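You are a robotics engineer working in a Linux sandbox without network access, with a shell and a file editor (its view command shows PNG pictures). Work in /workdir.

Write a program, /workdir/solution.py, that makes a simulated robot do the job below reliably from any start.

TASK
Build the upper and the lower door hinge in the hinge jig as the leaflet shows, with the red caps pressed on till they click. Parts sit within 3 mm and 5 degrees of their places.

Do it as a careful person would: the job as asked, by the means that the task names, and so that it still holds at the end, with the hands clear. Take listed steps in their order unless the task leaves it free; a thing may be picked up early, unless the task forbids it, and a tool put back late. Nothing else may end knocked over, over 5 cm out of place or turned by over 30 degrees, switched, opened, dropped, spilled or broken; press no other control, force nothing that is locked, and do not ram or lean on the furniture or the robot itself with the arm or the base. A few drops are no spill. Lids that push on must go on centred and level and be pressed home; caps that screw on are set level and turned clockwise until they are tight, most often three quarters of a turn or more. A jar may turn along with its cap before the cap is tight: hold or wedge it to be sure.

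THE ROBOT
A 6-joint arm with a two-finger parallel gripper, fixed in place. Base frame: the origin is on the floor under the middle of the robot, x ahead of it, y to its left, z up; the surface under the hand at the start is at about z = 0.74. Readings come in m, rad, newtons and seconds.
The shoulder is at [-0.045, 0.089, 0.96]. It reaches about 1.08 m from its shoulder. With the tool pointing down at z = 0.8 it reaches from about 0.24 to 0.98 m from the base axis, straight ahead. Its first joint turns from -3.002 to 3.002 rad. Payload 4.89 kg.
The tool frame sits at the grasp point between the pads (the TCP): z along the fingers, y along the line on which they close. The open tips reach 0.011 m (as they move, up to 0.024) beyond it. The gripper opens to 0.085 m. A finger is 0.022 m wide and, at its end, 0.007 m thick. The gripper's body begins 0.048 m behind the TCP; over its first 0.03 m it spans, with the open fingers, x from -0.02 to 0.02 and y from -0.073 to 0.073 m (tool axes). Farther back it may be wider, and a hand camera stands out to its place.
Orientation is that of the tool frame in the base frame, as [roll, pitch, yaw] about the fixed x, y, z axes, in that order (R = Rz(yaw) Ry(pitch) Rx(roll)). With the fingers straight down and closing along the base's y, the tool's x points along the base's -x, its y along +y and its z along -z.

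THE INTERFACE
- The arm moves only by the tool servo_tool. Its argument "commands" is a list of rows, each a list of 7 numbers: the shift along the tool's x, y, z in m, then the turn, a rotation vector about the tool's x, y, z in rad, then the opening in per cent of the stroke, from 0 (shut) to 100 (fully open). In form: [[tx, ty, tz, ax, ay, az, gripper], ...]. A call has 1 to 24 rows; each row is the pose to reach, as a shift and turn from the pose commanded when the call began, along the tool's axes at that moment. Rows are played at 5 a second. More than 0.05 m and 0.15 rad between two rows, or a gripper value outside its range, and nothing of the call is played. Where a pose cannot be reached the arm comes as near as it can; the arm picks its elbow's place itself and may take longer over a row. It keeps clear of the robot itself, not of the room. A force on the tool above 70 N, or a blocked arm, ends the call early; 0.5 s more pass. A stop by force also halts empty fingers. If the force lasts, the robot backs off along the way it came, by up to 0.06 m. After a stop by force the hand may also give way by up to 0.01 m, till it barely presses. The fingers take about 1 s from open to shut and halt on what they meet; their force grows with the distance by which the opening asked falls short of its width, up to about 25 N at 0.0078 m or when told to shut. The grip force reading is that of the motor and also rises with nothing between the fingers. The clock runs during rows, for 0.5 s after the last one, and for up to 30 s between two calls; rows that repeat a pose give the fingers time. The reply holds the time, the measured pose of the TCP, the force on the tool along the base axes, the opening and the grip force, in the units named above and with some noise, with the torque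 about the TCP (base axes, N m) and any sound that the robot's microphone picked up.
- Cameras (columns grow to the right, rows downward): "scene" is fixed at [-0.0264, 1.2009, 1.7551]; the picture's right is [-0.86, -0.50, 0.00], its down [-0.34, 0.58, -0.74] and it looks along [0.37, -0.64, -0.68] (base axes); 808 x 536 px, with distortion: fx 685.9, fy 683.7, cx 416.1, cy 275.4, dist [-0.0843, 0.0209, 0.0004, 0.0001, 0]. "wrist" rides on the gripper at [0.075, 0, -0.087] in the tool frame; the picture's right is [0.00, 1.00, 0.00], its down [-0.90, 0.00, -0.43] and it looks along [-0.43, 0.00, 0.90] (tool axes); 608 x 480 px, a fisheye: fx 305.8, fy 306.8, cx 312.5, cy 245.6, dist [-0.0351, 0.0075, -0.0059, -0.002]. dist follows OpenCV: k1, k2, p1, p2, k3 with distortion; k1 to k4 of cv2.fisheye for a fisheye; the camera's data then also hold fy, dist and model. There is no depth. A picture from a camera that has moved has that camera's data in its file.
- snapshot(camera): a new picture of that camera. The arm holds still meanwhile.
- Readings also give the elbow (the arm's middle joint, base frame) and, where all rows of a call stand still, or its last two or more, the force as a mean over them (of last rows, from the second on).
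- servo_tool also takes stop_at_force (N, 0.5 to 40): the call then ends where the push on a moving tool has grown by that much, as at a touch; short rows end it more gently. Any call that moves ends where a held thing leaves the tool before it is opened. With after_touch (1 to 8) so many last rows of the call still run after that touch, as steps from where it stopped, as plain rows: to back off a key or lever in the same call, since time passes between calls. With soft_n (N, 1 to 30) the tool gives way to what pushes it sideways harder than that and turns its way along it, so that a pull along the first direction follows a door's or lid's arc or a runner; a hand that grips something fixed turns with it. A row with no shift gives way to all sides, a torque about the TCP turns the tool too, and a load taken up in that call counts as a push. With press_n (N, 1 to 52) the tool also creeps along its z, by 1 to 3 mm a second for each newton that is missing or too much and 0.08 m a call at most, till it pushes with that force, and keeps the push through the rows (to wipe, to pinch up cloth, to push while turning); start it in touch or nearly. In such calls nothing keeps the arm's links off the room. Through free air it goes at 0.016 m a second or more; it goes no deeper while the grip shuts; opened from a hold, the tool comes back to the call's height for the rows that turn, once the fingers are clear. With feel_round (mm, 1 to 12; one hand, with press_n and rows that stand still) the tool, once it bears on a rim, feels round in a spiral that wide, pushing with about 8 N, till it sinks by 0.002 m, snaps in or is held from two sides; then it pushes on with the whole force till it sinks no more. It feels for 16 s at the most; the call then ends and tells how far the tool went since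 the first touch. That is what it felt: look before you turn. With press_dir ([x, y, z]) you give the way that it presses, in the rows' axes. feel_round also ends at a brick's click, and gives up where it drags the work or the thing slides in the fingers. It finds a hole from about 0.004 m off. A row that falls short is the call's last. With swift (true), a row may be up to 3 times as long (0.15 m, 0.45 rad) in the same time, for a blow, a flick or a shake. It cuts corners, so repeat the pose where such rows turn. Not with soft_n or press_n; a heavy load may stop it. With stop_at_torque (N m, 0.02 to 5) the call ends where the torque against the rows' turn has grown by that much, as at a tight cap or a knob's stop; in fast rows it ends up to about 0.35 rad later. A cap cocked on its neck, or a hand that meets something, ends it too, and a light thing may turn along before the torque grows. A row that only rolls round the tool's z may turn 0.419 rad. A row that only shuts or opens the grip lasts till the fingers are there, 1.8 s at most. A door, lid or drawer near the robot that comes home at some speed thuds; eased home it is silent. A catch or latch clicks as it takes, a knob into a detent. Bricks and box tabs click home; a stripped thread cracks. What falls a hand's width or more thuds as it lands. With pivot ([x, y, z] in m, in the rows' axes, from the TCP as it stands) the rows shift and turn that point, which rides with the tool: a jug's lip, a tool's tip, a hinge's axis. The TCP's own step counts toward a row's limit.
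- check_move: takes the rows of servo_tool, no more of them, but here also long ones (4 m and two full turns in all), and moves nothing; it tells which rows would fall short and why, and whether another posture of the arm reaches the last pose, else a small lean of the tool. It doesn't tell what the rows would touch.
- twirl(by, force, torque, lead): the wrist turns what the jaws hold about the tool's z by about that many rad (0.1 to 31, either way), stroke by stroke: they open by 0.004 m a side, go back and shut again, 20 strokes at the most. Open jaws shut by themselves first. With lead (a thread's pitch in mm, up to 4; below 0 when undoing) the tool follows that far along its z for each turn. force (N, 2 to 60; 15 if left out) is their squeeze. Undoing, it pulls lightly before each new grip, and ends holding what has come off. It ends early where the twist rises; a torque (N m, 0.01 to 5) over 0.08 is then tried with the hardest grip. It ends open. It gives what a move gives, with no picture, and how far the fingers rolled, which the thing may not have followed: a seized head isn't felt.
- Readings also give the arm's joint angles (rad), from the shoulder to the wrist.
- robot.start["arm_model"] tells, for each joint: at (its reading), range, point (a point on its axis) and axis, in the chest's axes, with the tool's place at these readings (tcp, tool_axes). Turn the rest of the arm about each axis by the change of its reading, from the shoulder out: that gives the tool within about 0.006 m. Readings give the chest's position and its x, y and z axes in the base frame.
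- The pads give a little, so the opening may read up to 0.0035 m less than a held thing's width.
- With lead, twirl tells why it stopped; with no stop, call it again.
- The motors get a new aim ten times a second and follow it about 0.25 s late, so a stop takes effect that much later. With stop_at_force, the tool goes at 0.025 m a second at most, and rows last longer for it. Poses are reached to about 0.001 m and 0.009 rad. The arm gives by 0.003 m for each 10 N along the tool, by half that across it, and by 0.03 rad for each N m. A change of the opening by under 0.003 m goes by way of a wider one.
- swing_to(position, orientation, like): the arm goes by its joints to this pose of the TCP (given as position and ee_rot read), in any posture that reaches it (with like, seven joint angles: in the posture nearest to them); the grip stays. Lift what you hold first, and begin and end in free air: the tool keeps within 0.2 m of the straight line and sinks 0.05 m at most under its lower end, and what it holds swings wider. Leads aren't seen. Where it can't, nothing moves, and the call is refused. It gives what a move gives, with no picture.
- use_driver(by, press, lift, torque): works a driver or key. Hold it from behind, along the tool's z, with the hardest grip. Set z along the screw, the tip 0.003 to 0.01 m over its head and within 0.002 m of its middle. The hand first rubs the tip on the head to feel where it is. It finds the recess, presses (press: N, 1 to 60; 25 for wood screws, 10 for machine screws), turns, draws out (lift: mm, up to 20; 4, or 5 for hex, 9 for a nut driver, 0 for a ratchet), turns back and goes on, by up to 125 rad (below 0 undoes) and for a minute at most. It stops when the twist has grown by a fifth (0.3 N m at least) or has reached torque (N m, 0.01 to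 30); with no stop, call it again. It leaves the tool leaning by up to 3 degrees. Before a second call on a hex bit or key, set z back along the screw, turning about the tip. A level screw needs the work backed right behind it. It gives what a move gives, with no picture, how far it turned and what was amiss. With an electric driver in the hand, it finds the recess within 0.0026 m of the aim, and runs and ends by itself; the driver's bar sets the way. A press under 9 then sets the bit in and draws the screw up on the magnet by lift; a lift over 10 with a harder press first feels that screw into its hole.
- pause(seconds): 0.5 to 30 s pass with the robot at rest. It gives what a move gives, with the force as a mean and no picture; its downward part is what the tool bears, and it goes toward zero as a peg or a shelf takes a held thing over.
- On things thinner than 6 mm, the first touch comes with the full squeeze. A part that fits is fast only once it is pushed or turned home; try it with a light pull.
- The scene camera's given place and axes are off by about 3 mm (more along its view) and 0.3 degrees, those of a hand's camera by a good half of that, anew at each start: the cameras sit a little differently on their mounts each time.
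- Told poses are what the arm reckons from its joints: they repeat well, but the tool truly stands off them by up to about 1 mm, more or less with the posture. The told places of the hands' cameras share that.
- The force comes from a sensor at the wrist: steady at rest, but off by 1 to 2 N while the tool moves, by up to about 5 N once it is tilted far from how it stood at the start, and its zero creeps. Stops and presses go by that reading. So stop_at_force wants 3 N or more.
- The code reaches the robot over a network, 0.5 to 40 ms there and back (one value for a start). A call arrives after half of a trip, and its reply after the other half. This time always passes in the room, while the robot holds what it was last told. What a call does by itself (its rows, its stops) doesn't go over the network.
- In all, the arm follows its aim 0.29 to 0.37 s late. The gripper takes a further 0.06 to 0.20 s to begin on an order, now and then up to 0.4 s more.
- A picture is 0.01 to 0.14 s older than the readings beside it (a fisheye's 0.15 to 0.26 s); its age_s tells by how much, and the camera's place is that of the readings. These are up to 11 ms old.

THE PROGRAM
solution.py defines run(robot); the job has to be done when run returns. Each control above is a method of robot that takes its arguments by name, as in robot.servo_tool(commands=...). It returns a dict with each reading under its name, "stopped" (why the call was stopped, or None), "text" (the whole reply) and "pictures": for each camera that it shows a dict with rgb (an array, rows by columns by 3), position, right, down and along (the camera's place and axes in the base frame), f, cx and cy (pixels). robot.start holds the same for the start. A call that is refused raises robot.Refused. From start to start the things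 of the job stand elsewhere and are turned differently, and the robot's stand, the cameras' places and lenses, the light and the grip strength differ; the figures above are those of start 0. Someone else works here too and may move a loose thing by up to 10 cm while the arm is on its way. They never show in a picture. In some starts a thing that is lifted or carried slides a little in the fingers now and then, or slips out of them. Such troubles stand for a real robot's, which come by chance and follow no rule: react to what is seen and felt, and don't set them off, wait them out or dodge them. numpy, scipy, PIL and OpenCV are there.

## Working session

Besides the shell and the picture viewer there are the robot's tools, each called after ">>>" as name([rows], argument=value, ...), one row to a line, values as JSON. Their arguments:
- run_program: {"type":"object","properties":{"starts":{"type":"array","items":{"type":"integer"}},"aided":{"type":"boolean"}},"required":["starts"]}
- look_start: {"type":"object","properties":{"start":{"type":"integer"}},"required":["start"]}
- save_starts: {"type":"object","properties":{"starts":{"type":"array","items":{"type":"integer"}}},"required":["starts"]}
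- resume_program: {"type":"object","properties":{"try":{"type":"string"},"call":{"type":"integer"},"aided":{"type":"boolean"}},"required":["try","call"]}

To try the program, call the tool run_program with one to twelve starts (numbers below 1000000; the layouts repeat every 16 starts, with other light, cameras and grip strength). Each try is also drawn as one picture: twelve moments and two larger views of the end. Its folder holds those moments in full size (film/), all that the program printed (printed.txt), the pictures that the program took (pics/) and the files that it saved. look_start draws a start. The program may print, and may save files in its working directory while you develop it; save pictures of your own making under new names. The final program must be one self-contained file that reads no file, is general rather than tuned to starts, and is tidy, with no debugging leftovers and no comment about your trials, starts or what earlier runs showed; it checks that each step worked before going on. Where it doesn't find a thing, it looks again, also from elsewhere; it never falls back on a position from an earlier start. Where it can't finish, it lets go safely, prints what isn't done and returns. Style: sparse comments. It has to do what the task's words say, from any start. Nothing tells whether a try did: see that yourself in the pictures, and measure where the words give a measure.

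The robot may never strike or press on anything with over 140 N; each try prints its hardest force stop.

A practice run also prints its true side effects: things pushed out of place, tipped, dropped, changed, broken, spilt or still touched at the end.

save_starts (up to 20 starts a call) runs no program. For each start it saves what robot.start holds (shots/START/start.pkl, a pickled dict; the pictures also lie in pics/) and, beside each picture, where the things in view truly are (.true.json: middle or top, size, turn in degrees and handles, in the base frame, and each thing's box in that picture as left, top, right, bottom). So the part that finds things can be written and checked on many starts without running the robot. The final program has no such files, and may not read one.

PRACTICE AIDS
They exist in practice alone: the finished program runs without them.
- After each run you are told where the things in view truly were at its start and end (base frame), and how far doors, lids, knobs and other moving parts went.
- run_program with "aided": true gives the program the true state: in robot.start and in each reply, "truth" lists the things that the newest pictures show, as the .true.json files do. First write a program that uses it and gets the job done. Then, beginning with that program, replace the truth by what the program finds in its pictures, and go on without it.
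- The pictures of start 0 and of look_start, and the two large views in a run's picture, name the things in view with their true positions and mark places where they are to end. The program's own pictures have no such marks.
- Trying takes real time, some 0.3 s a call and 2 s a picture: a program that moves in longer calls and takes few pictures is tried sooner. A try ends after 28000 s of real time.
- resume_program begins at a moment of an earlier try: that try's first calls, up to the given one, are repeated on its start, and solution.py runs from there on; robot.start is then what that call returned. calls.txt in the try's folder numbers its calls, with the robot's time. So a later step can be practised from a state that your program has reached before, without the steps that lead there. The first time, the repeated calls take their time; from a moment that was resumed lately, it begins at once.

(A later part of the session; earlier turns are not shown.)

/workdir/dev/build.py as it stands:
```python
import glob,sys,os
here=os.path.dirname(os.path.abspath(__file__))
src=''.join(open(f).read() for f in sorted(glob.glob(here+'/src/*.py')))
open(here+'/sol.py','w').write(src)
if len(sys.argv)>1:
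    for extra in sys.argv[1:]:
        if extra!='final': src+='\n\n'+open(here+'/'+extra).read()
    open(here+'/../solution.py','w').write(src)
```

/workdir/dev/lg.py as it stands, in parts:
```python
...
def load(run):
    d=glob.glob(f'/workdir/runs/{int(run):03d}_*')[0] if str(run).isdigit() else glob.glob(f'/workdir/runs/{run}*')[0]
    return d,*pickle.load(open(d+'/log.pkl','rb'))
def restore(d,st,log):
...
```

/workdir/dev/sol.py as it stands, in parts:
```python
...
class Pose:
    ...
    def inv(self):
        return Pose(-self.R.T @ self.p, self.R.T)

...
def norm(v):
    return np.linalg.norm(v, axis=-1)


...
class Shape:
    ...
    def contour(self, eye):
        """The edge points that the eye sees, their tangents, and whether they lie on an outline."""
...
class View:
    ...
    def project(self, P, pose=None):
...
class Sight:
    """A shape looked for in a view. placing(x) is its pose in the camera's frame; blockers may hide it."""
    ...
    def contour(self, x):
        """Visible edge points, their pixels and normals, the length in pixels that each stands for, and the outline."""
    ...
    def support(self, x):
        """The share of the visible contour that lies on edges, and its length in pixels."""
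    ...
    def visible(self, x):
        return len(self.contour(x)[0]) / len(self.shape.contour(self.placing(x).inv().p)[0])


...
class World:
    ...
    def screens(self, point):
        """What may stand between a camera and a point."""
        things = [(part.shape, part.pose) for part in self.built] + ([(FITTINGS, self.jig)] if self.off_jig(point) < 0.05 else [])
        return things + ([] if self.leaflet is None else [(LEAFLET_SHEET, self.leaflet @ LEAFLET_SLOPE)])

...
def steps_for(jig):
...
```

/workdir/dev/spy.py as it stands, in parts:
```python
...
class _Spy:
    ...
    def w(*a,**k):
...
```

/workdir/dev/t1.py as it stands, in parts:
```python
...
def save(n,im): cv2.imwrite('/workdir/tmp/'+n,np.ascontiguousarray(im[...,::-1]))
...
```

```bash
cd /workdir/dev; python sm.py 015 2>&1 | cut -c1-230 | head -120
```

```text
## 015_start81 14 done [265   484s] cpu 66 rss 259
   2 short bra [ 60 119s] take plan SPOT
   2 short bra [ 62 124s] in hand [-1.3 0. 0.2] -0.3deg q0.76 ERR [-1.3 2.3 1.1] tilt 0 yaw 1
   2 short bra [ 67 131s] work_on NOT YET <7.8s>
## 015_start83 14 done [248   456s] cpu 63 rss 260

## 015_start84 14 done [265   480s] cpu 56 rss 259
   2 short bra [ 69 128s] lower short 7.6 off [-0.2 0.3] f[ 0.1 0.8 -2.4]
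   7 long leaf [144 273s] TROUBLE in take it is no longer where it was
   7 long leaf [149 284s] look_round <3.1s>
   7 long leaf [149 284s] recover RECOVERED <3.1s>
## 015_start85 14 done [260   460s] cpu 64 rss 278
   3 long brac [ 76 136s] TROUBLE in take it is no longer where it was
   3 long brac [ 81 144s] look_round <6.5s>
   3 long brac [ 81 144s] recover RECOVERED <6.5s>
## 015_start86 14 done [263   490s] cpu 50 rss 260
   2 short bra [ 62 110s] in hand [-1. 0. 3.4] 1.8deg q0.62 ERR [-0.5 -0.4 1.9] tilt 0 yaw 0
   6 short lea [129 236s] lower short 10.6 off [ 1. -0.1] f[ 0.1 0.3 -2.7]
   8 bush/1    [159 309s] TROUBLE in confirm_load it slipped from the fingers
   8 bush/1    [160 310s] STOP row 1: the held thing left the tool; the commanded pose is now the measured one [0.4927, 0.3907, 0.8278] [-0.4, -0.4, 0
   8 bush/1    [164 319s] look_round bush/1 (493.7,390.9,757.5) y89.0 t180.0 q0.79 bush/1 (491.3,338.1,757.5) y89.0 t180.0 q0.78
   8 bush/1    [164 319s] recover RECOVERED
## 015_start92 14 done [247   442s] cpu 49 rss 263

## 015_start93 14 done [349   690s] cpu 138 rss 325
   0 pin/0     [ 30 60s] STOP row 7: the held thing left the tool; the commanded pose is now the measured one [0.7074, 0.0673, 0.9161] [-0.8, 0.0, -0.
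   0 pin/0     [ 30 60s] TROUBLE in confirm_load it slipped from the fingers
   0 pin/0     [ 34 67s] find_in_jig pin upper: None ERR [ 106.6 -181.7 -43. ] tilt 95
   0 pin/0     [ 34 67s] inspect perched False <5.9s>
   0 pin/0     [ 39 83s] look_round pin/L (685.4,8.7,749.1) y68.1 t91.3 q0.63 <6.5s>
   0 pin/0     [ 39 83s] recover RECOVERED <12.4s>
   1 pin/1     [ 63 151s] TROUBLE in take the fingers met something
   1 pin/1     [ 68 160s] find_in_jig pin lower: None ERR [106.8 -46.7 -43.1] tilt 95
   1 pin/1     [ 68 160s] inspect perched False <6.7s>
   1 pin/1     [ 72 172s] look_round pin/1 (686.6,8.6,748.1) y69.6 t95.2 q0.75 <7.7s>
## 015_start95 14 done [248   452s] cpu 57 rss 263
   2 short bra [ 63 115s] lower short 7.1 off [ 0.5 -0.1] f[-0.8 0.6 -2.6]
   2 short bra [ 64 121s] STOP row 3: it sank and bears again, or is held from two sides; the commanded pose is now the measured o [0.7164, -0.2362, 0
   3 long brac [ 81 153s] lower short 5.1 off [ 0.1 -0. ] f[-0.4 0.2 -3.4]
   3 long brac [ 82 168s] STOP row 3: it sank and bears again, or is held from two sides; the commanded pose is now the measured o [0.6148, -0.3229, 0
```

```bash
cd /workdir/dev; grep -v '^\s*$' ../runs/015_start93/printed.txt | cut -c1-210 | sed -n '8,75p'
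```

```text
[ 22    40s] find_leaflet [(781.2,118.5,740.0) y-90.7 t0.0, 0.9160] 
[ 22    40s] survey bush/0 bush/1 bush/1 bush/0 cap/0 cap/0 longbra/0 longlea/0 pin/0 pin/0 shortbr/0 shortle/0 washer/0 washer/0 <8.5s>
[ 24    50s] seek pin/0 (707.6,67.2,776.7) y-0.0 t0.1 q0.74 ERR [ 0.4 -1.2  0.3] tilt -0 
[ 30    60s]    STOP stopped in row 7: the held thing left the tool; the commanded pose is now the measured one [0.7074, 0.0673, 0.9161] [-0.8, 0.0, -0.1]
[ 30    60s] TROUBLE in confirm_load it slipped from the fingers
[ 34    67s] find_in_jig pin upper: None ERR [ 106.6 -181.7  -43. ] tilt 95 
[ 34    67s] inspect perched False <5.9s>
[ 39    83s] look_round pin/L (685.4,8.7,749.1) y68.1 t91.3 q0.63 <6.5s>
[ 39    83s] recover RECOVERED <12.4s>
[ 43   103s] seek pin/0 (807.9,372.9,776.8) y-0.0 t0.1 q0.68 ERR [ 0.1 -0.9  0.2] tilt -0 <2.5s>
[ 49   114s] take plan c0.08 w10 pick (807.9,373.0,810.7) y-90.0 t179.9 o24 jig (580.3,190.8,824.9) y179.9 t179.9 gap 10.0 
[ 51   119s] in hand [0.4 0.  0.4] 0.0deg q0.74 ERR [ 0.2 -1.  -0.8] tilt -0
[ 54   122s] lower short 0.6 off [0.  0.3] f[ 0.1 -0.7  0.5] 
[ 57   126s] find_in_jig pin upper: [-0.4 -0.1 -0.1] seated ERR [-0.4 -0.7  0. ] tilt -0 
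[ 57   126s] work_on === DONE pin of the upper hinge <4.1s>
[ 59   128s] seek pin/1 (685.4,10.2,748.0) y67.8 t95.2 q0.66 ERR [ 1.6 -1.2 -0. ] tilt -0 <4.5s>
[ 63   151s] TROUBLE in take the fingers met something
[ 68   160s] find_in_jig pin upper: [ 0.6  0.2 -0.9] seated ERR [-0.4 -0.7  0. ] tilt -0 
[ 68   160s] find_in_jig pin lower: None ERR [106.8 -46.7 -43.1] tilt 95 
[ 68   160s] inspect perched False <6.7s>
[ 72   172s] look_round pin/1 (686.6,8.6,748.1) y69.6 t95.2 q0.75 <7.7s>
[ 72   172s] recover RECOVERED <14.4s>
[ 74   182s] seek pin/1 (686.5,9.1,748.0) y69.5 t95.2 q0.70 ERR [ 0.5 -0.1 -0. ] tilt -0 <5.1s>
[ 80   209s] take plan c4.78 w10 pick (694.0,29.3,767.7) y69.4 t157.5 o19 SPOT (349.2,498.5,767.7) y180.0 t157.5 gap 10.0 
[ 82   213s] in hand [0.1 0.  0.2] 0.1deg q0.71 ERR [-0.2 -1.  -0.3] tilt -0
[ 85   217s] lower short -0.1 off [0.4 0.6] f[ 0.  -0.5  2.8] 
[ 87   221s] work_on NOT YET <15.7s>
[ 89   224s] seek pin/1 (370.4,500.0,748.0) y178.0 t95.2 q0.55 ERR [ 0.6 -1.  -0. ] tilt -0 <2.4s>
[ 95   237s] take plan c2.68 w10 pick (405.0,498.9,764.6) y178.2 t127.5 o24 jig (566.3,69.7,824.0) y135.0 t137.3 gap 10.0 
[ 98   243s] in hand [-0.3  0.  -0.2] -0.1deg q0.82 ERR [-0.1 -0.7 -0.5] tilt 1
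[101   247s] lower short 0.6 off [ 0.  -0.4] f[-0.6  2.   5. ] 
[104   250s] find_in_jig pin lower: [ 0.2 -0.4  0.1] seated ERR [-0.2 -0.7 -0.1] tilt -0 
[104   250s] work_on === DONE pin of the lower hinge <3.6s>
[106   256s] seek short bracket/0 (536.0,-187.5,760.2) y-40.3 t0.0 q0.79 ERR [ 0.   0.5 -0.2] tilt -0 yaw -1 <4.2s>
[112   267s] take plan c0.09 w56 pick (554.9,-165.2,776.7) y-130.3 t180.0 o70 jig (624.4,190.6,795.9) y179.9 t179.9 gap 56.0 
[114   272s] in hand [0.1 0.  0.1] -0.4deg q0.59 ERR [ 0.9 -0.6 -0.4] tilt -0 yaw 1
[116   277s] lower short 8.4 off [-0.1  0.6] f[ 0.5 -0.9 -2.9] 
[117   284s]    STOP stopped in row 3: it sank and bears again, or is held from two sides; the commanded pose is now the measured o [0.6231, 0.1896, 0.7972] [0.1, 0.8, -2.7]
[118   285s] lower short 1.2 off [-1.7 -0.9] f[ 0.  -0.4 -2.5] 
[121   288s] find_in_jig bracket upper: [-0.6 -0.1 -0.9] seated ERR [-0.2 -1.7  0.6] tilt -0 yaw 0 
[121   288s] work_on === DONE bracket of the upper hinge <5.0s>
[123   294s] seek long bracket/0 (774.6,-185.6,760.0) y44.5 t0.0 q0.83 ERR [-0.6  0.6 -0. ] tilt -0 yaw -0 <2.6s>
[129   304s] take plan c-0.14 w14 pick (768.9,-179.8,767.0) y-45.5 t180.0 o28 jig (613.1,55.7,786.5) y179.9 t179.9 gap 15.2 
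[132   311s] in hand [ 0.2  0.  -0.3] 0.5deg q0.47 ERR [ 0.8 -1.2 -1.4] tilt 2 yaw -1
[135   319s] lower short 1.5 off [-0.2  0. ] f[-0.2 -0.4 -2.3] 
[138   322s] find_in_jig bracket lower: [-0.3  0.5  0.7] seated ERR [ 0.  -0.7  0.5] tilt -0 yaw 0 
[138   322s] work_on === DONE bracket of the lower hinge <3.4s>
[140   324s] seek bush/0 (462.6,110.3,747.7) y-0.0 t0.0 q0.83 ERR [ 0.4 -0.3  0.3] tilt -0 <2.4s>
[147   336s] take plan c0.01 w14 pick (462.6,110.2,768.8) y165.0 t180.0 o28 jig (580.4,190.7,808.7) y179.9 t179.9 gap 13.2 
[149   339s] in hand [-0.3  0.   0.1] -0.0deg q0.80 ERR [-0.5 -0.4  0.2] tilt -0
[151   344s] lower short 0.1 off [-0.1 -0.3] f[ 0.   0.2 -0.2] 
[154   347s] find_in_jig bush upper: [-0.  -0.4 -0.6] seated ERR [-0.4 -0.7  0.4] tilt -0 
[154   347s] work_on === DONE bush of the upper hinge <2.9s>
[156   350s] seek bush/0 (419.2,361.7,747.7) y-0.0 t0.0 q0.83 ERR [-0.2 -0.7  0.3] tilt -0 
[162   359s] take plan c0.01 w14 pick (419.2,361.7,768.8) y-135.0 t180.0 o28 jig (580.1,55.7,808.8) y179.9 t179.9 gap 14.0 
[164   362s] in hand [-0.3  0.   0.2] -0.1deg q0.78 ERR [-0.7 -0.1  0.1] tilt -0
[167   369s] lower short -0.1 off [-0.2 -0.1] f[-0.1  0.3  0.5] 
[170   372s] find_in_jig bush lower: [-0.4 -0.5 -1.4] seated ERR [-1.2 -0.7  0.3] tilt -0 
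[170   372s] work_on === DONE bush of the lower hinge 
[172   376s] seek short leaf/0 (617.5,-325.8,757.3) y166.4 t0.1 q0.84 ERR [-0.5 -0.2  0.7] tilt -0 yaw 1 
[178   386s]    STOP stopped in row 6: the held thing left the tool; the commanded pose is now the measured one [0.611, -0.3543, 0.8615] [0.3, -0.1, -0.2]
[178   386s] TROUBLE in confirm_load it slipped from the fingers
[184   396s] look_round short leaf/0 (618.2,-325.8,757.7) y165.0 t0.0 q0.65 <2.5s>
[184   396s] recover RECOVERED <2.5s>
[187   407s] seek short leaf/0 (617.8,-326.5,757.4) y167.4 t0.0 q0.67 ERR [-0.8 -0.5  0.6] tilt -0 yaw -0 <13.3s>
[193   429s] take plan c0.19 w48 pick (611.4,-354.9,775.5) y-102.6 t180.0 o62 jig (580.3,146.7,819.5) y-90.1 t179.9 gap 48.0 
[196   435s] in hand [-0.1  0.   0.1] 0.0deg q0.63 ERR [ 0.2 -0.7  0.4] tilt -0 yaw -1
[199   441s] lower short 0.4 off [-0.2 -0.2] f[ 0.  -0.5 -2.7] 
```

```bash
cd /workdir/dev; python lg.py 015_start86 152 162; python lg.py 015_start95 58 68;  python lg.py 015_start95 78 86
```

```text
152 t298 rows20  [586.5 391.4 858.2] [-179.9    0.   133.9] f [-0.1, -0.4, -0.1] gap 85.1  
153 snap look_at | nylon washer [559 441 761] y-91 t0; peg board [558 415 753] y-91 t0
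154 t303 rows12  [492.9 390.8 821.8] [ 180.     0.2 -151. ] f [-0.3, 0.1, 0.3] gap 38.1  
155 snap take | flanged bush [493 391 758] y-91 t180; flanged bush [492 339 758] y-91 t180; peg board [558 415 753] y-91 t0
156 t304 rows2  [493.  390.5 813.5] [ 180.     0.2 -151. ] f [-0.7, 0.2, 0.5] gap 37.6  
157 t306 rows2 {'stop_at_force': 6} [492.9 390.6 786.1] [-179.9   -0.3 -151. ] f [-0.9, -0.2, 0.9] gap 37.6  
158 t308 rows3  [492.9 390.6 786.2] [-179.9   -0.3 -151. ] f [-0.7, -0.3, 0.8] gap 24.0  
159 t309 rows4  [492.7 390.7 827.6] [-179.9   -0.3 -151. ] f [-0.3, -0.2, -0.3] gap 0.0  
160 t310 rows4  [492.7 390.7 827.8] [-179.9   -0.3 -151. ] f [-0.4, -0.4, 0.0] gap 0.0 stopped in row 1: the held thing left the tool; th 
161 t314 rows19  [447.5 411.8 901.1] [-1.799e+02 -1.000e-01 -2.490e+01] f [-0.7, -0.1, 0.2] gap 85.1  
162 snap look_at | flanged bush [493 391 758] y-77 t180
58 t102 rows3  [ 518.9 -525.4  777.4] [1.799e+02 1.000e-01 6.710e+01] f [0.2, -0.2, 0.7] gap 56.1  
59 t104 rows6  [ 519.2 -525.6  866.4] [179.9   0.2  67.1] f [-0.4, -0.3, -3.0] gap 56.1  
60 t109 rows19  [ 718.8 -237.4  881.9] [-180.     0.   134.7] f [-0.2, 0.4, -2.2] gap 56.1  
61 snap measure_load | short bracket [ 698 -217  864] y-135 t0; pin [ 686 -205  791] y-172 t0
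62 t110 rows2  [ 718.1 -236.4  868.5] [-180.     0.   134.7] f [0.0, -0.2, -2.3] gap 56.1  
63 t115 rows21 {'stop_at_force': 5} [ 718.1 -236.1  804.4] [-180.     0.   134.7] f [-0.8, 0.6, -2.6] gap 56.1 stopped in row 20: the force on the tool changed b 
64 t121 rows3 {'press_n': 9, 'feel_round': 3} [ 716.4 -236.2  798. ] [179.3   0.5 134.8] f [0.3, 1.6, -2.5] gap 56.1 stopped in row 3: it sank and bears again, or is h 
65 t122 rows4 {'stop_at_force': 5} [ 716.5 -236.2  797.9] [179.3   0.5 134.8] f [-0.1, 0.1, -2.3] gap 56.1 stopped in row 3: the force on the tool changed by 
66 t124 rows3  [ 716.5 -236.2  797.9] [179.3   0.5 134.8] f [-0.4, 0.1, -0.3] gap 70.4  
67 t125 rows5  [ 716.2 -236.1  861.5] [179.3   0.5 134.8] f [-0.4, 0.1, -0.2] gap 70.4  
68 snap work_on | short bracket [ 696 -216  780] y-135 t0; pin [ 685 -205  791] y-170 t0
78 snap measure_load | 
79 t148 rows2  [ 613.3 -324.   858.2] [179.9   0.  134.8] f [-0.5, -0.1, -3.5] gap 15.3  
80 t149 rows2  [ 613.9 -323.2  858.2] [-179.7    0.3  134.8] f [-0.6, 0.1, -3.3] gap 15.3  
81 t153 rows21 {'stop_at_force': 5} [ 613.9 -323.1  791.9] [-180.     0.6  134.8] f [-0.4, 0.2, -3.4] gap 15.3 stopped in row 21: the force on the tool changed b 
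82 t168 rows3 {'press_n': 9, 'feel_round': 3} [ 614.8 -322.9  786.6] [-179.8    0.9  134.5] f [-1.1, 0.8, -1.7] gap 15.3 stopped in row 3: it sank and bears again, or is h 
83 t169 rows4 {'stop_at_force': 5} [ 614.8 -322.9  786.6] [-179.8    0.9  134.5] f [-0.5, 0.5, -2.5] gap 15.3 stopped in row 3: the force on the tool changed by 
84 t171 rows3  [ 614.8 -322.9  786.6] [-179.8    0.9  134.5] f [-0.1, 0.4, -0.2] gap 28.9  
85 t173 rows6  [ 614.9 -322.9  869.3] [-179.8    0.9  134.5] f [-0.6, 0.2, 0.2] gap 28.9  
86 snap work_on | pin [ 591 -300  791] y-104 t0; long bracket [ 609 -318  780] y-135 t0
```

```bash
cd /workdir/dev; rm -rf ../tmp/src_015; cp -r src ../tmp/src_015; sed -i 's/^_P_DROP=.*/_P_DROP=0.3/' chaos.py; python build.py spy.py chaos.py
```

```text
(no output)
```

>>> run_program(starts=[97,98,103,104,105,106,107,110], aided=true)

```text
start 97: the program ran to its end; ended at 634 s after 328 calls; force stops 0; side effects: none; picture: runs/016_start97/film.png
truly, at the start (base frame, m): hinge pin middle [0.611, -0.406, 0.777], turned 45.0 degrees; short hinge bracket middle [0.174, -1.015, 0.76], turned -2.0 degrees; short hinge leaf middle [0.143, -0.593, 0.758], turned 139.0 degrees; flanged bush middle [0.346, -0.38, 0.748], turned -24.0 degrees; flanged bush middle [0.434, -0.492, 0.758], turned -135.0 degrees; nylon washer middle [0.554, -0.465, 0.761], turned -135.0 degrees; hinge pin middle [0.501, -0.703, 0.777], turned -67.0 degrees; long hinge bracket middle [-0.057, -0.938, 0.76], turned 24.0 degrees; long hinge leaf middle [0.055, -0.801, 0.758], turned 2.0 degrees; flanged bush middle [0.411, -0.804, 0.748], turned 96.0 degrees; flanged bush middle [0.397, -0.529, 0.758], turned -135.0 degrees; nylon washer middle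 [0.517, -0.501, 0.761], turned -135.0 degrees; red locking cap middle [0.694, -0.571, 0.748], turned 129.0 degrees; red locking cap middle [0.5, -0.312, 0.748], turned -18.0 degrees
truly, at the end (base frame, m): short hinge bracket middle [0.343, -0.64, 0.78], turned -135.0 degrees; short hinge leaf middle [0.322, -0.64, 0.802], turned 135.0 degrees; nylon washer middle [0.236, -0.725, 0.816], turned 155.0 degrees; long hinge bracket middle [0.254, -0.742, 0.78], turned -135.0 degrees; long hinge leaf middle [0.219, -0.743, 0.802], turned 135.0 degrees; nylon washer middle [0.332, -0.629, 0.816], turned 170.0 degrees; red locking cap middle [0.237, -0.725, 0.827], turned 99.0 degrees; red locking cap middle [0.332, -0.629, 0.827], turned -48.0 degrees; leaflet middle [0.496, -0.933, 0.873], turned -130.0 degrees; peg board middle [0.499, -0.52, 0.753], turned -135.0 degrees

start 98: the program ran to its end; ended at 818 s after 419 calls; force stops 0; side effects: none; picture: runs/016_start98/film.png
truly, at the start (base frame, m): hinge pin middle [0.346, 0.694, 0.777], turned 82.0 degrees; short hinge bracket middle [0.729, 0.366, 0.76], turned 76.0 degrees; short hinge leaf middle [0.46, 0.053, 0.758], turned -38.0 degrees; flanged bush middle [0.691, 0.451, 0.748], turned 44.0 degrees; flanged bush middle [0.555, 0.559, 0.758], turned -90.0 degrees; nylon washer middle [0.62, 0.663, 0.761], turned -90.0 degrees; hinge pin middle [0.761, 0.489, 0.777], turned -22.0 degrees; long hinge bracket middle [0.679, 0.028, 0.76], turned 172.0 degrees; long hinge leaf middle [0.731, 0.132, 0.758], turned -165.0 degrees; flanged bush middle [0.649, 0.758, 0.748], turned -91.0 degrees; flanged bush middle [0.555, 0.507, 0.758], turned -90.0 degrees; nylon washer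 middle [0.62, 0.611, 0.761], turned -90.0 degrees; red locking cap middle [0.441, 0.47, 0.748], turned 12.0 degrees; red locking cap middle [0.692, 0.689, 0.758], turned -171.0 degrees
truly, at the end (base frame, m): short hinge bracket middle [0.595, 0.39, 0.78], turned -90.0 degrees; short hinge leaf middle [0.58, 0.375, 0.802], turned -179.0 degrees; nylon washer middle [0.58, 0.255, 0.816], turned -146.0 degrees; long hinge bracket middle [0.605, 0.255, 0.78], turned -90.0 degrees; long hinge leaf middle [0.58, 0.23, 0.802], turned 180.0 degrees; nylon washer middle [0.58, 0.39, 0.816], turned -106.0 degrees; red locking cap middle [0.58, 0.255, 0.827], turned 121.0 degrees; red locking cap middle [0.58, 0.39, 0.827], turned 145.0 degrees; peg board middle [0.62, 0.585, 0.753], turned -90.0 degrees; leaflet middle [0.917, 0.364, 0.873], turned -92.0 degrees

start 103: the program ran to its end; ended at 1229 s after 641 calls; force stops 0; side effects: none; picture: runs/016_start103/film.png
truly, at the start (base frame, m): hinge pin middle [0.706, 0.501, 0.787], turned 47.0 degrees; short hinge bracket middle [0.374, -0.114, 0.76], turned 99.0 degrees; short hinge leaf middle [0.363, 0.066, 0.758], turned -89.0 degrees; flanged bush middle [0.426, 0.307, 0.748], turned -75.0 degrees; flanged bush middle [0.555, 0.409, 0.758], turned -90.0 degrees; nylon washer middle [0.62, 0.513, 0.761], turned -90.0 degrees; hinge pin middle [0.738, 0.087, 0.777], turned 67.0 degrees; long hinge bracket middle [0.57, -0.183, 0.76], turned 117.0 degrees; long hinge leaf middle [0.525, -0.283, 0.758], turned 72.0 degrees; flanged bush middle [0.753, 0.313, 0.748], turned 126.0 degrees; flanged bush middle [0.555, 0.357, 0.758], turned -90.0 degrees; nylon washer middle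 [0.62, 0.461, 0.761], turned -90.0 degrees; red locking cap middle [0.798, 0.559, 0.748], turned 51.0 degrees; red locking cap middle [0.451, 0.388, 0.748], turned -110.0 degrees
truly, at the end (base frame, m): hinge pin middle [0.507, 0.048, 0.755], turned -128.0 degrees; short hinge bracket middle [0.595, 0.24, 0.78], turned -90.0 degrees; short hinge leaf middle [0.581, 0.225, 0.802], turned 179.0 degrees; nylon washer middle [0.614, 0.083, 0.756], turned 129.0 degrees; long hinge bracket middle [0.605, 0.105, 0.78], turned -90.0 degrees; long hinge leaf middle [0.582, 0.08, 0.802], turned 179.0 degrees; flanged bush middle [0.582, 0.105, 0.805], turned -120.0 degrees; nylon washer middle [0.58, 0.24, 0.816], turned -106.0 degrees; red locking cap middle [0.579, 0.105, 0.821], turned 28.0 degrees; red locking cap middle [0.58, 0.24, 0.827], turned -125.0 degrees; peg board middle [0.62, 0.435, 0.753], turned -90.0 degrees

start 104: the program ran to its end; ended at 676 s after 344 calls; force stops 0; side effects: none; picture: runs/016_start104/film.png
truly, at the start (base frame, m): hinge pin middle [0.87, 0.143, 0.777], turned -175.0 degrees; short hinge bracket middle [0.871, -0.113, 0.76], turned -37.0 degrees; short hinge leaf middle [0.827, -0.226, 0.758], turned 176.0 degrees; flanged bush middle [0.757, 0.485, 0.748], turned -147.0 degrees; flanged bush middle [0.705, 0.309, 0.758], turned -90.0 degrees; nylon washer middle [0.77, 0.413, 0.761], turned -90.0 degrees; hinge pin middle [0.866, 0.245, 0.787], turned 16.0 degrees; long hinge bracket middle [0.808, -0.397, 0.76], turned -36.0 degrees; long hinge leaf middle [0.582, -0.388, 0.758], turned -24.0 degrees; flanged bush middle [0.559, 0.231, 0.748], turned 172.0 degrees; flanged bush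 middle [0.705, 0.257, 0.758], turned -90.0 degrees; nylon washer middle [0.77, 0.361, 0.761], turned -90.0 degrees; red locking cap middle [0.627, 0.235, 0.748], turned 99.0 degrees; red locking cap middle [0.609, 0.126, 0.748], turned 19.0 degrees
truly, at the end (base frame, m): short hinge bracket middle [0.745, 0.14, 0.78], turned -90.0 degrees; short hinge leaf middle [0.73, 0.125, 0.802], turned 180.0 degrees; nylon washer middle [0.73, 0.005, 0.816], turned -120.0 degrees; long hinge bracket middle [0.755, 0.005, 0.78], turned -90.0 degrees; long hinge leaf middle [0.73, -0.02, 0.802], turned -180.0 degrees; nylon washer middle [0.73, 0.14, 0.816], turned -105.0 degrees; red locking cap middle [0.73, 0.14, 0.827], turned 84.0 degrees; red locking cap middle [0.73, 0.005, 0.827], turned 63.0 degrees; leaflet middle [1.064, -0.011, 0.873], turned -90.0 degrees; peg board middle [0.77, 0.335, 0.753], turned -90.0 degrees

start 105: the program ran to its end; ended at 1141 s after 487 calls; force stops 0; side effects: none; picture: runs/016_start105/film.png
truly, at the start (base frame, m): hinge pin middle [0.758, 0.015, 0.777], turned -68.0 degrees; short hinge bracket middle [0.712, -0.243, 0.76], turned 121.0 degrees; short hinge leaf middle [0.639, -0.154, 0.758], turned -66.0 degrees; flanged bush middle [0.762, 0.54, 0.748], turned 54.0 degrees; flanged bush middle [0.618, 0.34, 0.758], turned -86.0 degrees; nylon washer middle [0.676, 0.448, 0.761], turned -86.0 degrees; hinge pin middle [0.376, 0.351, 0.777], turned 37.0 degrees; long hinge bracket middle [0.875, -0.189, 0.76], turned 18.0 degrees; long hinge leaf middle [0.455, -0.303, 0.758], turned -46.0 degrees; flanged bush middle [0.533, 0.124, 0.748], turned -2.0 degrees; flanged bush middle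 [0.622, 0.288, 0.758], turned -86.0 degrees; nylon washer middle [0.68, 0.396, 0.761], turned -86.0 degrees; red locking cap middle [0.756, 0.1, 0.748], turned 63.0 degrees; red locking cap middle [0.392, 0.161, 0.748], turned 1.0 degrees; peg board middle [0.682, 0.37, 0.753], turned -86.0 degrees; leaflet middle [0.935, 0.107, 0.873], turned -97.0 degrees
truly, at the end (base frame, m): hinge pin middle [0.732, 0.054, 0.758], turned 109.0 degrees; short hinge bracket middle [0.645, 0.19, 0.78], turned -90.0 degrees; short hinge leaf middle [0.63, 0.175, 0.802], turned 180.0 degrees; nylon washer middle [0.629, 0.055, 0.815], turned -130.0 degrees; long hinge bracket middle [0.655, 0.055, 0.78], turned -91.0 degrees; long hinge leaf middle [0.63, 0.03, 0.802], turned 179.0 degrees; nylon washer middle [0.63, 0.19, 0.816], turned -135.0 degrees; red locking cap middle [0.63, 0.19, 0.827], turned -77.0 degrees; red locking cap middle [0.629, 0.054, 0.825], turned -15.0 degrees; peg board middle [0.682, 0.37, 0.753], turned -86.0 degrees; leaflet middle [0.982, 0.102, 0.873], turned -87.0 degrees

start 106: the program ran to its end; ended at 781 s after 402 calls; force stops 0; side effects: none; picture: runs/016_start106/film.png
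truly, at the start (base frame, m): hinge pin middle [0.761, 0.175, 0.777], turned -78.0 degrees; short hinge bracket middle [0.419, 0.166, 0.76], turned -30.0 degrees; short hinge leaf middle [0.538, -0.044, 0.758], turned 165.0 degrees; flanged bush middle [0.799, 0.49, 0.748], turned -168.0 degrees; flanged bush middle [0.548, 0.441, 0.758], turned -94.0 degrees; nylon washer middle [0.621, 0.54, 0.761], turned -94.0 degrees; hinge pin middle [0.752, 0.222, 0.777], turned -58.0 degrees; long hinge bracket middle [0.837, -0.117, 0.76], turned 32.0 degrees; long hinge leaf middle [0.438, 0.004, 0.758], turned -111.0 degrees; flanged bush middle [0.465, 0.599, 0.748], turned 1.0 degrees; flanged bush middle [0.544, 0.389, 0.758], turned -94.0 degrees; nylon washer middle [0.617, 0.488, 0.761], turned -94.0 degrees; red locking cap middle [0.451, 0.271, 0.748], turned -13.0 degrees; red locking cap middle [0.58, 0.628, 0.748], turned 16.0 degrees; peg board middle [0.615, 0.462, 0.753], turned -94.0 degrees
truly, at the end (base frame, m): short hinge bracket middle [0.595, 0.29, 0.78], turned -90.0 degrees; short hinge leaf middle [0.579, 0.275, 0.802], turned 180.0 degrees; nylon washer middle [0.579, 0.155, 0.816], turned -135.0 degrees; long hinge bracket middle [0.604, 0.154, 0.78], turned -90.0 degrees; long hinge leaf middle [0.58, 0.13, 0.802], turned 180.0 degrees; nylon washer middle [0.58, 0.29, 0.816], turned 150.0 degrees; red locking cap middle [0.58, 0.29, 0.827], turned -13.0 degrees; red locking cap middle [0.58, 0.155, 0.827], turned -30.0 degrees; peg board middle [0.615, 0.462, 0.753], turned -94.0 degrees; leaflet middle [0.911, 0.186, 0.873], turned -94.0 degrees

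start 107: the program ran to its end; ended at 1213 s after 596 calls; force stops 0; side effects: none; picture: runs/016_start107/film.png
truly, at the start (base frame, m): hinge pin middle [0.725, 0.251, 0.777], turned 28.0 degrees; short hinge bracket middle [0.736, -0.109, 0.76], turned 155.0 degrees; short hinge leaf middle [0.438, 0.204, 0.758], turned 27.0 degrees; flanged bush middle [0.464, 0.54, 0.748], turned 27.0 degrees; flanged bush middle [0.555, 0.459, 0.758], turned -90.0 degrees; nylon washer middle [0.62, 0.563, 0.761], turned -90.0 degrees; hinge pin middle [0.75, 0.171, 0.777], turned 167.0 degrees; long hinge bracket middle [0.635, -0.168, 0.76], turned 19.0 degrees; long hinge leaf middle [0.708, 0.04, 0.758], turned -45.0 degrees; flanged bush middle [0.578, 0.594, 0.758], turned -46.0 degrees; flanged bush middle [0.555, 0.407, 0.758], turned -90.0 degrees; nylon washer middle [0.62, 0.511, 0.761], turned -90.0 degrees; red locking cap middle [0.756, 0.426, 0.748], turned 26.0 degrees; red locking cap middle [0.466, 0.312, 0.748], turned 39.0 degrees; peg board middle [0.62, 0.485, 0.753], turned -90.0 degrees
truly, at the end (base frame, m): short hinge bracket middle [0.595, 0.29, 0.78], turned -89.0 degrees; short hinge leaf middle [0.581, 0.275, 0.802], turned -180.0 degrees; flanged bush middle [0.58, 0.155, 0.806], turned 97.0 degrees; flanged bush middle [0.58, 0.29, 0.806], turned -45.0 degrees; nylon washer middle [0.58, 0.155, 0.816], turned 36.0 degrees; long hinge bracket middle [0.605, 0.155, 0.78], turned -90.0 degrees; long hinge leaf middle [0.58, 0.13, 0.802], turned 180.0 degrees; nylon washer middle [0.581, 0.29, 0.816], turned -106.0 degrees; red locking cap middle [0.58, 0.155, 0.827], turned 10.0 degrees; red locking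 cap middle [0.58, 0.29, 0.827], turned 39.0 degrees; leaflet middle [0.899, 0.269, 0.873], turned -88.0 degrees; peg board middle [0.621, 0.485, 0.753], turned -90.0 degrees

start 110: the program ran to its end; ended at 1095 s after 493 calls; force stops 0; side effects: none; picture: runs/016_start110/film.png
truly, at the start (base frame, m): hinge pin middle [0.38, 0.204, 0.777], turned -137.0 degrees; short hinge bracket middle [0.704, 0.245, 0.76], turned -51.0 degrees; short hinge leaf middle [0.609, -0.087, 0.758], turned 85.0 degrees; flanged bush middle [0.389, 0.296, 0.748], turned 18.0 degrees; flanged bush middle [0.555, 0.459, 0.758], turned -90.0 degrees; nylon washer middle [0.62, 0.563, 0.761], turned -90.0 degrees; hinge pin middle [0.46, 0.297, 0.777], turned 168.0 degrees; long hinge bracket middle [0.473, 0.139, 0.76], turned 5.0 degrees; long hinge leaf middle [0.831, -0.125, 0.758], turned 13.0 degrees; flanged bush middle [0.381, 0.425, 0.748], turned -143.0 degrees; flanged bush middle [0.555, 0.407, 0.758], turned -90.0 degrees; nylon washer middle [0.62, 0.511, 0.761], turned -90.0 degrees; red locking cap middle [0.736, 0.318, 0.748], turned 140.0 degrees; red locking cap middle [0.417, 0.364, 0.748], turned -131.0 degrees; peg board middle [0.62, 0.485, 0.753], turned -90.0 degrees
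truly, at the end (base frame, m): short hinge bracket middle [0.595, 0.29, 0.78], turned -90.0 degrees; short hinge leaf middle [0.579, 0.275, 0.802], turned 180.0 degrees; nylon washer middle [0.58, 0.155, 0.816], turned -115.0 degrees; long hinge bracket middle [0.605, 0.155, 0.78], turned -89.0 degrees; long hinge leaf middle [0.58, 0.13, 0.802], turned -179.0 degrees; nylon washer middle [0.58, 0.29, 0.816], turned -106.0 degrees; red locking cap middle [0.58, 0.155, 0.827], turned 45.0 degrees; red locking cap middle [0.58, 0.29, 0.827], turned -146.0 degrees; leaflet middle [0.889, 0.267, 0.873], turned -85.0 degrees; peg board middle [0.62, 0.485, 0.753], turned -90.0 degrees
```

```bash
cd /workdir/dev; grep -v '^\s*$' ../runs/016_start103/printed.txt | cut -c1-200 | sed -n '9,62p'; tail -8 ../runs/016_start103/printed.txt | grep -v '^\s*$'| cut -c1-300
```

```text
[ 21    35s] survey bush/0 bush/1 bush/1 bush/0 cap/0 cap/0 longbra/0 longlea/0 pin/0 pin/0 shortbr/0 shortle/0 washer/0 washer/0 <16.2s>
[ 23    54s] seek pin/0 (736.8,87.7,776.9) y-0.0 t0.1 q0.75 ERR [ 1.2 -0.7  0.1] tilt -0 
[ 29    63s] take plan c0.00 w10 pick (736.9,87.7,810.8) y165.0 t179.9 o24 jig (579.8,240.4,825.1) y179.9 t179.9 gap 10.0 
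[ 31    66s] in hand [-0.3  0.  -0.2] -0.0deg q0.69 ERR [ 1.1 -0.2 -0.1] tilt -0
[ 33    69s] lower short -0.3 off [ 0.  -0.3] f[-0.4  0.1  0.6] 
[ 36    72s] find_in_jig pin upper: [-0.7  0.3 -0.9] seated ERR [ 1.2 -0.3 -0.2] tilt -0 
[ 36    72s] work_on === DONE pin of the upper hinge 
[ 38    76s] seek pin/0 (704.6,502.0,787.2) y0.0 t0.0 q0.77 ERR [ 1.4 -1.  -0.2] tilt -0 
[ 44    85s] take plan c0.00 w10 pick (704.6,502.0,821.1) y-150.0 t180.0 o24 jig (579.5,105.4,825.1) y179.9 t179.9 gap 10.0 
[ 46    90s] in hand [0.  0.  0.2] -0.4deg q0.75 ERR [ 0.8 -0.7 -0.7] tilt -0
[ 49    94s] lower short 0.2 off [ 0.4 -0.6] f[-0.3 -0.2  1.1] 
[ 52    97s] find_in_jig pin lower: [-0.5  0.3  0.1] seated ERR [ 0.5 -0.3 -0.2] tilt -0 
[ 52    97s] work_on === DONE pin of the lower hinge 
[ 55   106s] seek short bracket/0 (374.6,-113.3,760.3) y99.2 t0.1 q0.77 ERR [-0.6 -0.7 -0.3] tilt -0 yaw -0 <2.7s>
[ 61   115s] take plan c0.12 w56 pick (345.8,-117.9,776.8) y9.2 t179.9 o70 jig (623.8,240.2,796.1) y179.9 t179.9 gap 56.0 
[ 64   123s] in hand [ 0.4  0.  -0.6] -0.1deg q0.53 ERR [ 1.   0.1 -1.3] tilt -0 yaw -0
[ 67   130s] lower short 1.6 off [-0.3 -0.5] f[ 0.   0.3 -1.4] 
[ 70   134s] find_in_jig bracket upper: [ 0.3  0.2 -0.8] seated ERR [ 0.3 -0.3  0.4] tilt -0 yaw 0 
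[ 70   134s] work_on === DONE bracket of the upper hinge <3.7s>
[ 73   141s] seek long bracket/0 (570.2,-182.8,760.3) y117.3 t0.0 q0.81 ERR [-0.2 -0.2 -0.3] tilt -0 yaw -0 <3.5s>
[ 79   152s] take plan c-0.17 w14 pick (563.0,-186.5,767.4) y27.3 t180.0 o28 jig (612.5,105.3,786.6) y179.9 t179.9 gap 15.2 
[ 81   160s] CHAOS drop long bracket near jig xy [ 67.  33. 117.]
[ 83   162s] TROUBLE in confirm_load it slipped from the fingers
[ 87   170s] find_in_jig pin lower: [0.2 0.6 1.5] seated ERR [-72.5 -57.3 -36.2] tilt 107 
[ 87   170s] find_in_jig bracket lower: None ERR [-74.3  12.7  -5.6] tilt -0 yaw 60 
[ 87   170s] inspect perched False <5.3s>
[ 91   181s] look_round long bracket/L (529.8,118.0,774.2) y-29.7 t1.3 q0.76 <17.9s>
[ 91   181s] recover RECOVERED <23.2s>
[ 93   200s] seek long bracket/0 (530.0,118.0,774.3) y-30.0 t0.0 q0.72 ERR [ 0.   0.  -0.3] tilt -0 yaw -0 
[ 99   211s] take plan c0.38 w56 pick (550.0,152.7,790.7) y-120.0 t172.5 o70 jig (644.5,105.2,795.9) y179.9 t172.4 gap 56.0 
[101   214s] in hand [-0.   0.   0.8] -0.5deg q0.70 ERR [ 0.4 -1.1  0.7] tilt -0 yaw 1
[105   223s] lower short -0.2 off [ 0.3 -0.1] f[-0.2  0.7 -2.8] 
[108   226s] find_in_jig bracket lower: [ 0.  -0.3 -1.9] seated ERR [-0.3 -0.3  0.4] tilt 1 yaw 0 
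[108   226s] work_on === DONE bracket of the lower hinge <2.7s>
[110   229s] seek bush/0 (752.4,313.4,747.9) y-0.0 t0.0 q0.84 ERR [ 0.6 -0.4  0.1] tilt -0 
[116   238s] take plan c0.00 w14 pick (752.4,313.4,769.0) y180.0 t180.0 o28 jig (579.8,240.4,808.9) y179.9 t179.9 gap 14.0 
[118   241s] in hand [-0.1  0.   0. ] 0.1deg q0.84 ERR [ 0.2 -0.8  0.3] tilt -0
[120   246s] lower short 0.2 off [ 0.8 -0.1] f[-0.7  0.2  0.4] 
[123   250s] find_in_jig bush upper: [ 0.4 -0.1 -0.7] seated ERR [ 1.2 -0.3  0.2] tilt -0 
[123   250s] work_on === DONE bush of the upper hinge 
[125   252s] seek bush/0 (425.8,306.6,747.9) y0.0 t0.0 q0.82 ERR [0.2 0.4 0.1] tilt -0 
[131   261s] take plan c0.00 w14 pick (425.8,306.6,769.0) y-150.0 t180.0 o28 jig (579.5,105.4,808.9) y179.9 t179.9 gap 13.6 
[132   264s] CHAOS drop bush near jig xy [ 33. -83. 121.]
[134   267s] TROUBLE in confirm_load it slipped from the fingers
[138   274s] find_in_jig bush lower: None ERR [-86.5  48.7 -39.8] tilt -0 
[138   274s] inspect perched False <6.0s>
[142   286s] look_round bush/0 (492.3,155.1,748.0) y0.0 t0.0 q0.77 <10.8s>
[142   286s] recover RECOVERED <16.8s>
[144   300s] seek bush/0 (492.5,154.8,747.8) y0.0 t0.0 q0.81 ERR [ 0.5 -0.8  0.2] tilt -0 <8.5s>
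[150   316s] take plan c0.01 w14 pick (492.5,154.8,769.0) y-180.0 t180.0 o28 jig (579.5,105.4,808.9) y179.9 t179.9 gap 14.0 
[152   319s] in hand [-0.4  0.   0.1] 0.0deg q0.92 ERR [-0.3 -0.4  0.2] tilt -0
[154   325s] lower short -1.2 off [-0.3  0. ] f[-0.2  0.1  0.7] 
[157   328s] find_in_jig bush lower: [-0.3 -0.1 -1.5] seated ERR [-0.5 -0.3 -0.8] tilt 1 
[157   328s] work_on === DONE bush of the lower hinge <9.1s>
[640  1224s] look_round  <3.8s>
[640  1224s] recover RECOVERED <10.0s>
Stopped: at the cap of the lower hinge, it is nowhere to be seen. Not done: cap of the lower hinge.
[641  1229s] cpu 306 rss 304
```

```bash
cd /workdir/dev; grep -v '^\s*$' ../runs/016_start105/printed.txt | cut -c1-200 | sed -n '9,62p'; tail -8 ../runs/016_start105/printed.txt | grep -v '^\s*$'| cut -c1-300
```

```text
[ 21    35s] survey bush/1 bush/0 bush/1 bush/0 cap/0 cap/0 longbra/0 longlea/0 pin/0 pin/0 shortbr/0 shortle/0 washer/0 washer/0 <12.4s>
[ 23    50s] seek pin/0 (375.8,350.2,776.3) y0.0 t0.1 q0.58 ERR [0.2 0.8 0.7] tilt -0 
[ 29    59s] take plan c0.00 w10 pick (375.8,350.2,810.2) y-150.0 t179.9 o24 jig (629.8,190.4,824.5) y179.9 t179.9 gap 10.1 
[ 31    63s] in hand [-0.3  0.  -0.1] -0.3deg q0.73 ERR [0.4 0.1 0.2] tilt -1
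[ 34    66s] lower short -0.2 off [-0.3 -0. ] f[0.4 0.  0.3] 
[ 37    70s] find_in_jig pin upper: [-0.2  0.5 -0.3] seated ERR [ 0.3 -0.3  0.4] tilt -0 
[ 37    70s] work_on === DONE pin of the upper hinge 
[ 39    72s] seek pin/0 (757.4,16.3,776.4) y-0.0 t0.0 q0.68 ERR [ 0.6 -1.3  0.6] tilt -0 
[ 45    82s] take plan c0.00 w10 pick (757.4,16.3,810.3) y180.0 t180.0 o24 jig (629.5,55.4,824.4) y179.9 t179.9 gap 10.1 
[ 47    85s]    HEARD heard: thud
[ 47    85s] CHAOS drop pin near jig xy [ 67.  -1. 126.]
[ 49    88s] TROUBLE in confirm_load it slipped from the fingers
[ 53    96s] find_in_jig pin upper: [-0.5 -0.1 -0.7] seated ERR [ 0.3 -0.3  0.4] tilt -0 
[ 53    96s] find_in_jig pin lower: [-0.   0.7  1.3] seated ERR [ 94.5  -0.3 -32.5] tilt 113 
[ 53    96s] inspect perched False 
[ 53    96s] recover === DONE pin of the lower hinge 
[ 55   101s] seek short bracket/0 (712.3,-242.8,759.6) y121.6 t0.1 q0.79 ERR [-0.3 -0.2  0.4] tilt -0 yaw -1 <6.6s>
[ 61   114s] take plan c0.11 w56 pick (687.5,-258.1,776.1) y31.6 t179.9 o70 jig (673.8,190.2,795.5) y179.9 t179.9 gap 56.2 
[ 64   122s] in hand [-1.   0.   3.1] 3.8deg q0.58 ERR [ 0.1 -0.3  2.1] tilt -4 yaw 0
[ 67   130s] lower short 0.7 off [ 0.  -0.6] f[ 0.7  0.  -1.3] 
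[ 70   133s] find_in_jig bracket upper: [-0.5  0.5 -1. ] seated ERR [-0.6 -0.3  1. ] tilt -0 yaw 0 
[ 70   133s] work_on === DONE bracket of the upper hinge <7.6s>
[ 72   139s] seek long bracket/0 (874.6,-189.5,759.4) y18.1 t0.0 q0.83 ERR [0.4 0.5 0.6] tilt -0 yaw -0 <2.9s>
[ 78   149s] take plan c-0.17 w14 pick (872.1,-181.7,766.4) y-71.9 t180.0 o28 jig (662.5,55.3,785.9) y179.9 t179.9 gap 15.2 
[ 81   157s] CHAOS drop long bracket near jig xy [ 67.  33. 117.]
[ 83   160s] TROUBLE in confirm_load it slipped from the fingers
[ 87   168s] find_in_jig pin lower: [-0.2  0.6  1.4] seated ERR [ 94.5  -0.3 -32.5] tilt 113 
[ 87   168s] find_in_jig bracket lower: None ERR [198.7 -92.3 -18.9] tilt 90 yaw 34 
[ 87   168s] inspect perched False <6.5s>
[ 91   180s] look_round  <31.2s>
[ 91   180s] recover RECOVERED <37.7s>
[103   225s] find_board [(682.5,370.4,739.5) y-86.1 t0.0, 0.9997] 
[103   225s] find_leaflet [(891.5,98.6,739.5) y-87.5 t0.0, 0.8863] 
[103   225s] survey bush/0 bush/1 bush/1 bush/0 cap/0 cap/0 longbra/4 longlea/0 shortle/0 washer/0 washer/0 <72.5s>
[105   258s] seek long bracket/4 (853.6,-36.2,760.9) y-48.9 t88.0 q0.80 ERR [-0.6 -0.8 -0.9] tilt 2 yaw -7 <115.8s>
[112   300s] take plan c3.41 w8 pick (833.3,-21.0,803.3) y-161.0 t134.5 o22 SPOT (478.3,333.3,769.0) y180.0 t135.0 gap 8.2 
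[115   308s] in hand [-0.1  0.  -0. ] -0.3deg q0.72 ERR [ 0.3 -0.   1.1] tilt 1 yaw 0
[118   312s] lower short -0.3 off [-0.6  0.4] f[ 0.6  3.2 -4.4] 
[120   316s] work_on NOT YET <126.9s>
[123   322s] seek long bracket/0 (444.5,298.3,759.3) y0.3 t0.0 q0.80 ERR [0.5 0.7 0.7] tilt -0 yaw -0 
[129   333s] take plan c-0.24 w14 pick (444.4,306.5,766.3) y-89.7 t180.0 o28 jig (662.5,55.3,785.9) y179.9 t179.9 gap 15.2 
[131   338s] in hand [ 0.2  0.  -0.2] 0.0deg q0.46 ERR [ 1.4 -0.3  0.6] tilt -0 yaw -1
[134   345s] lower short 0.6 off [-0.3 -0.2] f[ 0.6 -0.3 -1.9] 
[137   348s] find_in_jig bracket lower: [-0.3  0.3  1. ] seated ERR [ 0.7 -0.3  1.1] tilt 1 yaw -1 
[137   348s] work_on === DONE bracket of the lower hinge <2.1s>
[139   350s] seek bush/0 (532.1,124.3,747.2) y0.0 t0.0 q0.79 ERR [ 0.9 -0.3  0.8] tilt -0 
[145   359s] take plan c0.01 w14 pick (532.1,124.3,768.3) y-180.0 t180.0 o28 jig (629.7,190.4,808.3) y179.9 t179.9 gap 13.3 
[147   361s] in hand [-0.1  0.  -0. ] 0.0deg q0.75 ERR [0.5 0.2 0.3] tilt 1
[149   367s] lower short 0.3 off [-0.  -0.2] f[-0.5 -0.1 -0.6] 
[152   370s] find_in_jig bush upper: [-0.3 -0.2 -1.4] seated ERR [ 0.3 -0.3  0.8] tilt -0 
[152   370s] work_on === DONE bush of the upper hinge 
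[154   374s] seek bush/0 (761.7,540.0,747.2) y-0.0 t0.0 q0.81 ERR [0.3 0.  0.8] tilt -0 
[160   383s] take plan c0.01 w14 pick (761.7,540.0,768.3) y-150.0 t180.0 o28 jig (629.5,55.4,808.2) y179.9 t179.9 gap 14.0 
[163   390s] in hand [-0.4  0.   0. ] 0.0deg q0.82 ERR [ 0.1 -0.5  0.8] tilt -0
[482  1132s] find_in_jig cap lower: [-0.7 -0.8 -2.1] seated ERR [-0.6 -1.3 -1. ] tilt 1 
[486  1140s] find_in_jig bracket upper: [-0.2  0.1 -1. ] seated ERR [ 0.4 -0.3  1. ] tilt -0 yaw 0 
Both hinges are built.
[487  1141s] cpu 592 rss 298
```

```bash
cd /workdir/dev; cat t1.py | head -30; cat > t42.py <<'E'
"""t42.py RUN calls.. : crop round the stations with pin contours"""
from lg import *
import cv2
d,log,views,start=load(sys.argv[1]); ims=[]
for c in map(int,sys.argv[2:]):
    st=[v for v in views if v['call']==c][0]; v,w=restore(d,st,log)
    im=cv2.resize(v.rgb[...,:3],None,fx=3,fy=3,interpolation=cv2.INTER_CUBIC)
    steps=list(steps_for(w.jig)); g=steps[1].goal
    scr=[t for t in w.screens(g.middle) if norm(t[1].p-g.pose.p)>1e-4]
    s=Sight(v,g.shape,lambda x:v.pose.inv()@g.pose,scr)
    P,uv,n,l,rim=s.contour(None)
    for p in uv[::2]: cv2.circle(im,tuple(np.int32(p*3+1)),1,(255,0,0),-1)
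    c0=np.int32(v.project(g.middle)*3); im=np.pad(im,((300,300),(300,300),(0,0)))
    ims.append(im[c0[1]:c0[1]+600,c0[0]+50:c0[0]+550]); print(c,s.support(None),s.visible(None))
from PIL import Image
Image.fromarray(np.hstack(ims)).save('/workdir/tmp/a.png')
E
python t42.py 016_start105 51 53 85 87
```

```text
from sol import *
import pickle
def tool_of(r): return Pose(r['position'],Rotation.from_euler('xyz',r['ee_rot']).as_matrix())
def save(n,im): cv2.imwrite('/workdir/tmp/'+n,np.ascontiguousarray(im[...,::-1]))
if __name__=='__main__':
    log,_=pickle.load(open('../runs/003_start0/log.pkl','rb'))
    M=MOUNT@Pose(np.array([1.72,2.39,-1.9])*MM)
    out=[]
    for i in (3,41,43,46):
        v=View(log[i][2]['pictures']['wrist'],tool_of(log[i][1]),log[i][1]['finger_gap'],M)
        im=((v.rgb/255.)**.6*255).astype(np.uint8); e=grow(~v.open,1)&v.open; im[e]=(255,0,255); out.append(im[::-1,::-1])
    rows=[np.hstack(out[:3])]
    for s,c in ((8,'wrist'),(12,'scene')):
        d=pickle.load(open(f'../shots/{s}/start.pkl','rb')); v=View(d['pictures'][c],tool_of(d) if c=='wrist' else None)
        def cm(a,lo,hi): return cv2.applyColorMap((ramp(a,lo,hi)*255).astype(np.uint8),cv2.COLORMAP_TURBO)[...,::-1]
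        rows.append(np.hstack([x[-480:,100:708] if c=='scene' else x[::-1,::-1] for x in (cm(v.red,-.2,.8),cm(v.blue,-1.2,.6),cm(v.light,-1.2,.8))]))
    save('a.png',np.vstack(rows))
def overlay(v,items,crop=None,sc=3,flip=True):
    """items: (shape,pose,colour)"""
    uvs=[]
    for sh,po,col in items:
        P,T,rim=sh.contour(po.inv()(v.pose.p)); uvs.append(v.project(po(P)))
    if crop is None: x=y=0; w,h=v.size
    else:
        c=(uvs[0].min(0)+uvs[0].max(0))/2; x,y,w,h=int(c[0]-crop),int(c[1]-crop),2*crop,2*crop
    im=cv2.warpAffine(v.rgb,np.array([[sc,0,(-x+.5)*sc-.5],[0,sc,(-y+.5)*sc-.5]],float),(int(w*sc),int(h*sc)),flags=cv2.INTER_CUBIC)
    im=((im/255.)**.75*255).astype(np.uint8)
    for uv,(_,_,col) in zip(uvs,items):
        q=((uv-[x,y]+.5)*sc-.5).round().astype(int); q=q[(q>=0).all(1)&(q<im.shape[1::-1]).all(1)]
        im[q[:,1],q[:,0]]=col
51 (np.float64(0.6171646617502542), np.float64(232.36566364069972)) 1.0
53 (np.float64(0.4519955611919907), np.float64(262.49568831517)) 1.0
85 (np.float64(0.5428155282378343), np.float64(232.8012136659943)) 1.0
87 (np.float64(0.4573744132139083), np.float64(261.5392247362136)) 1.0
```

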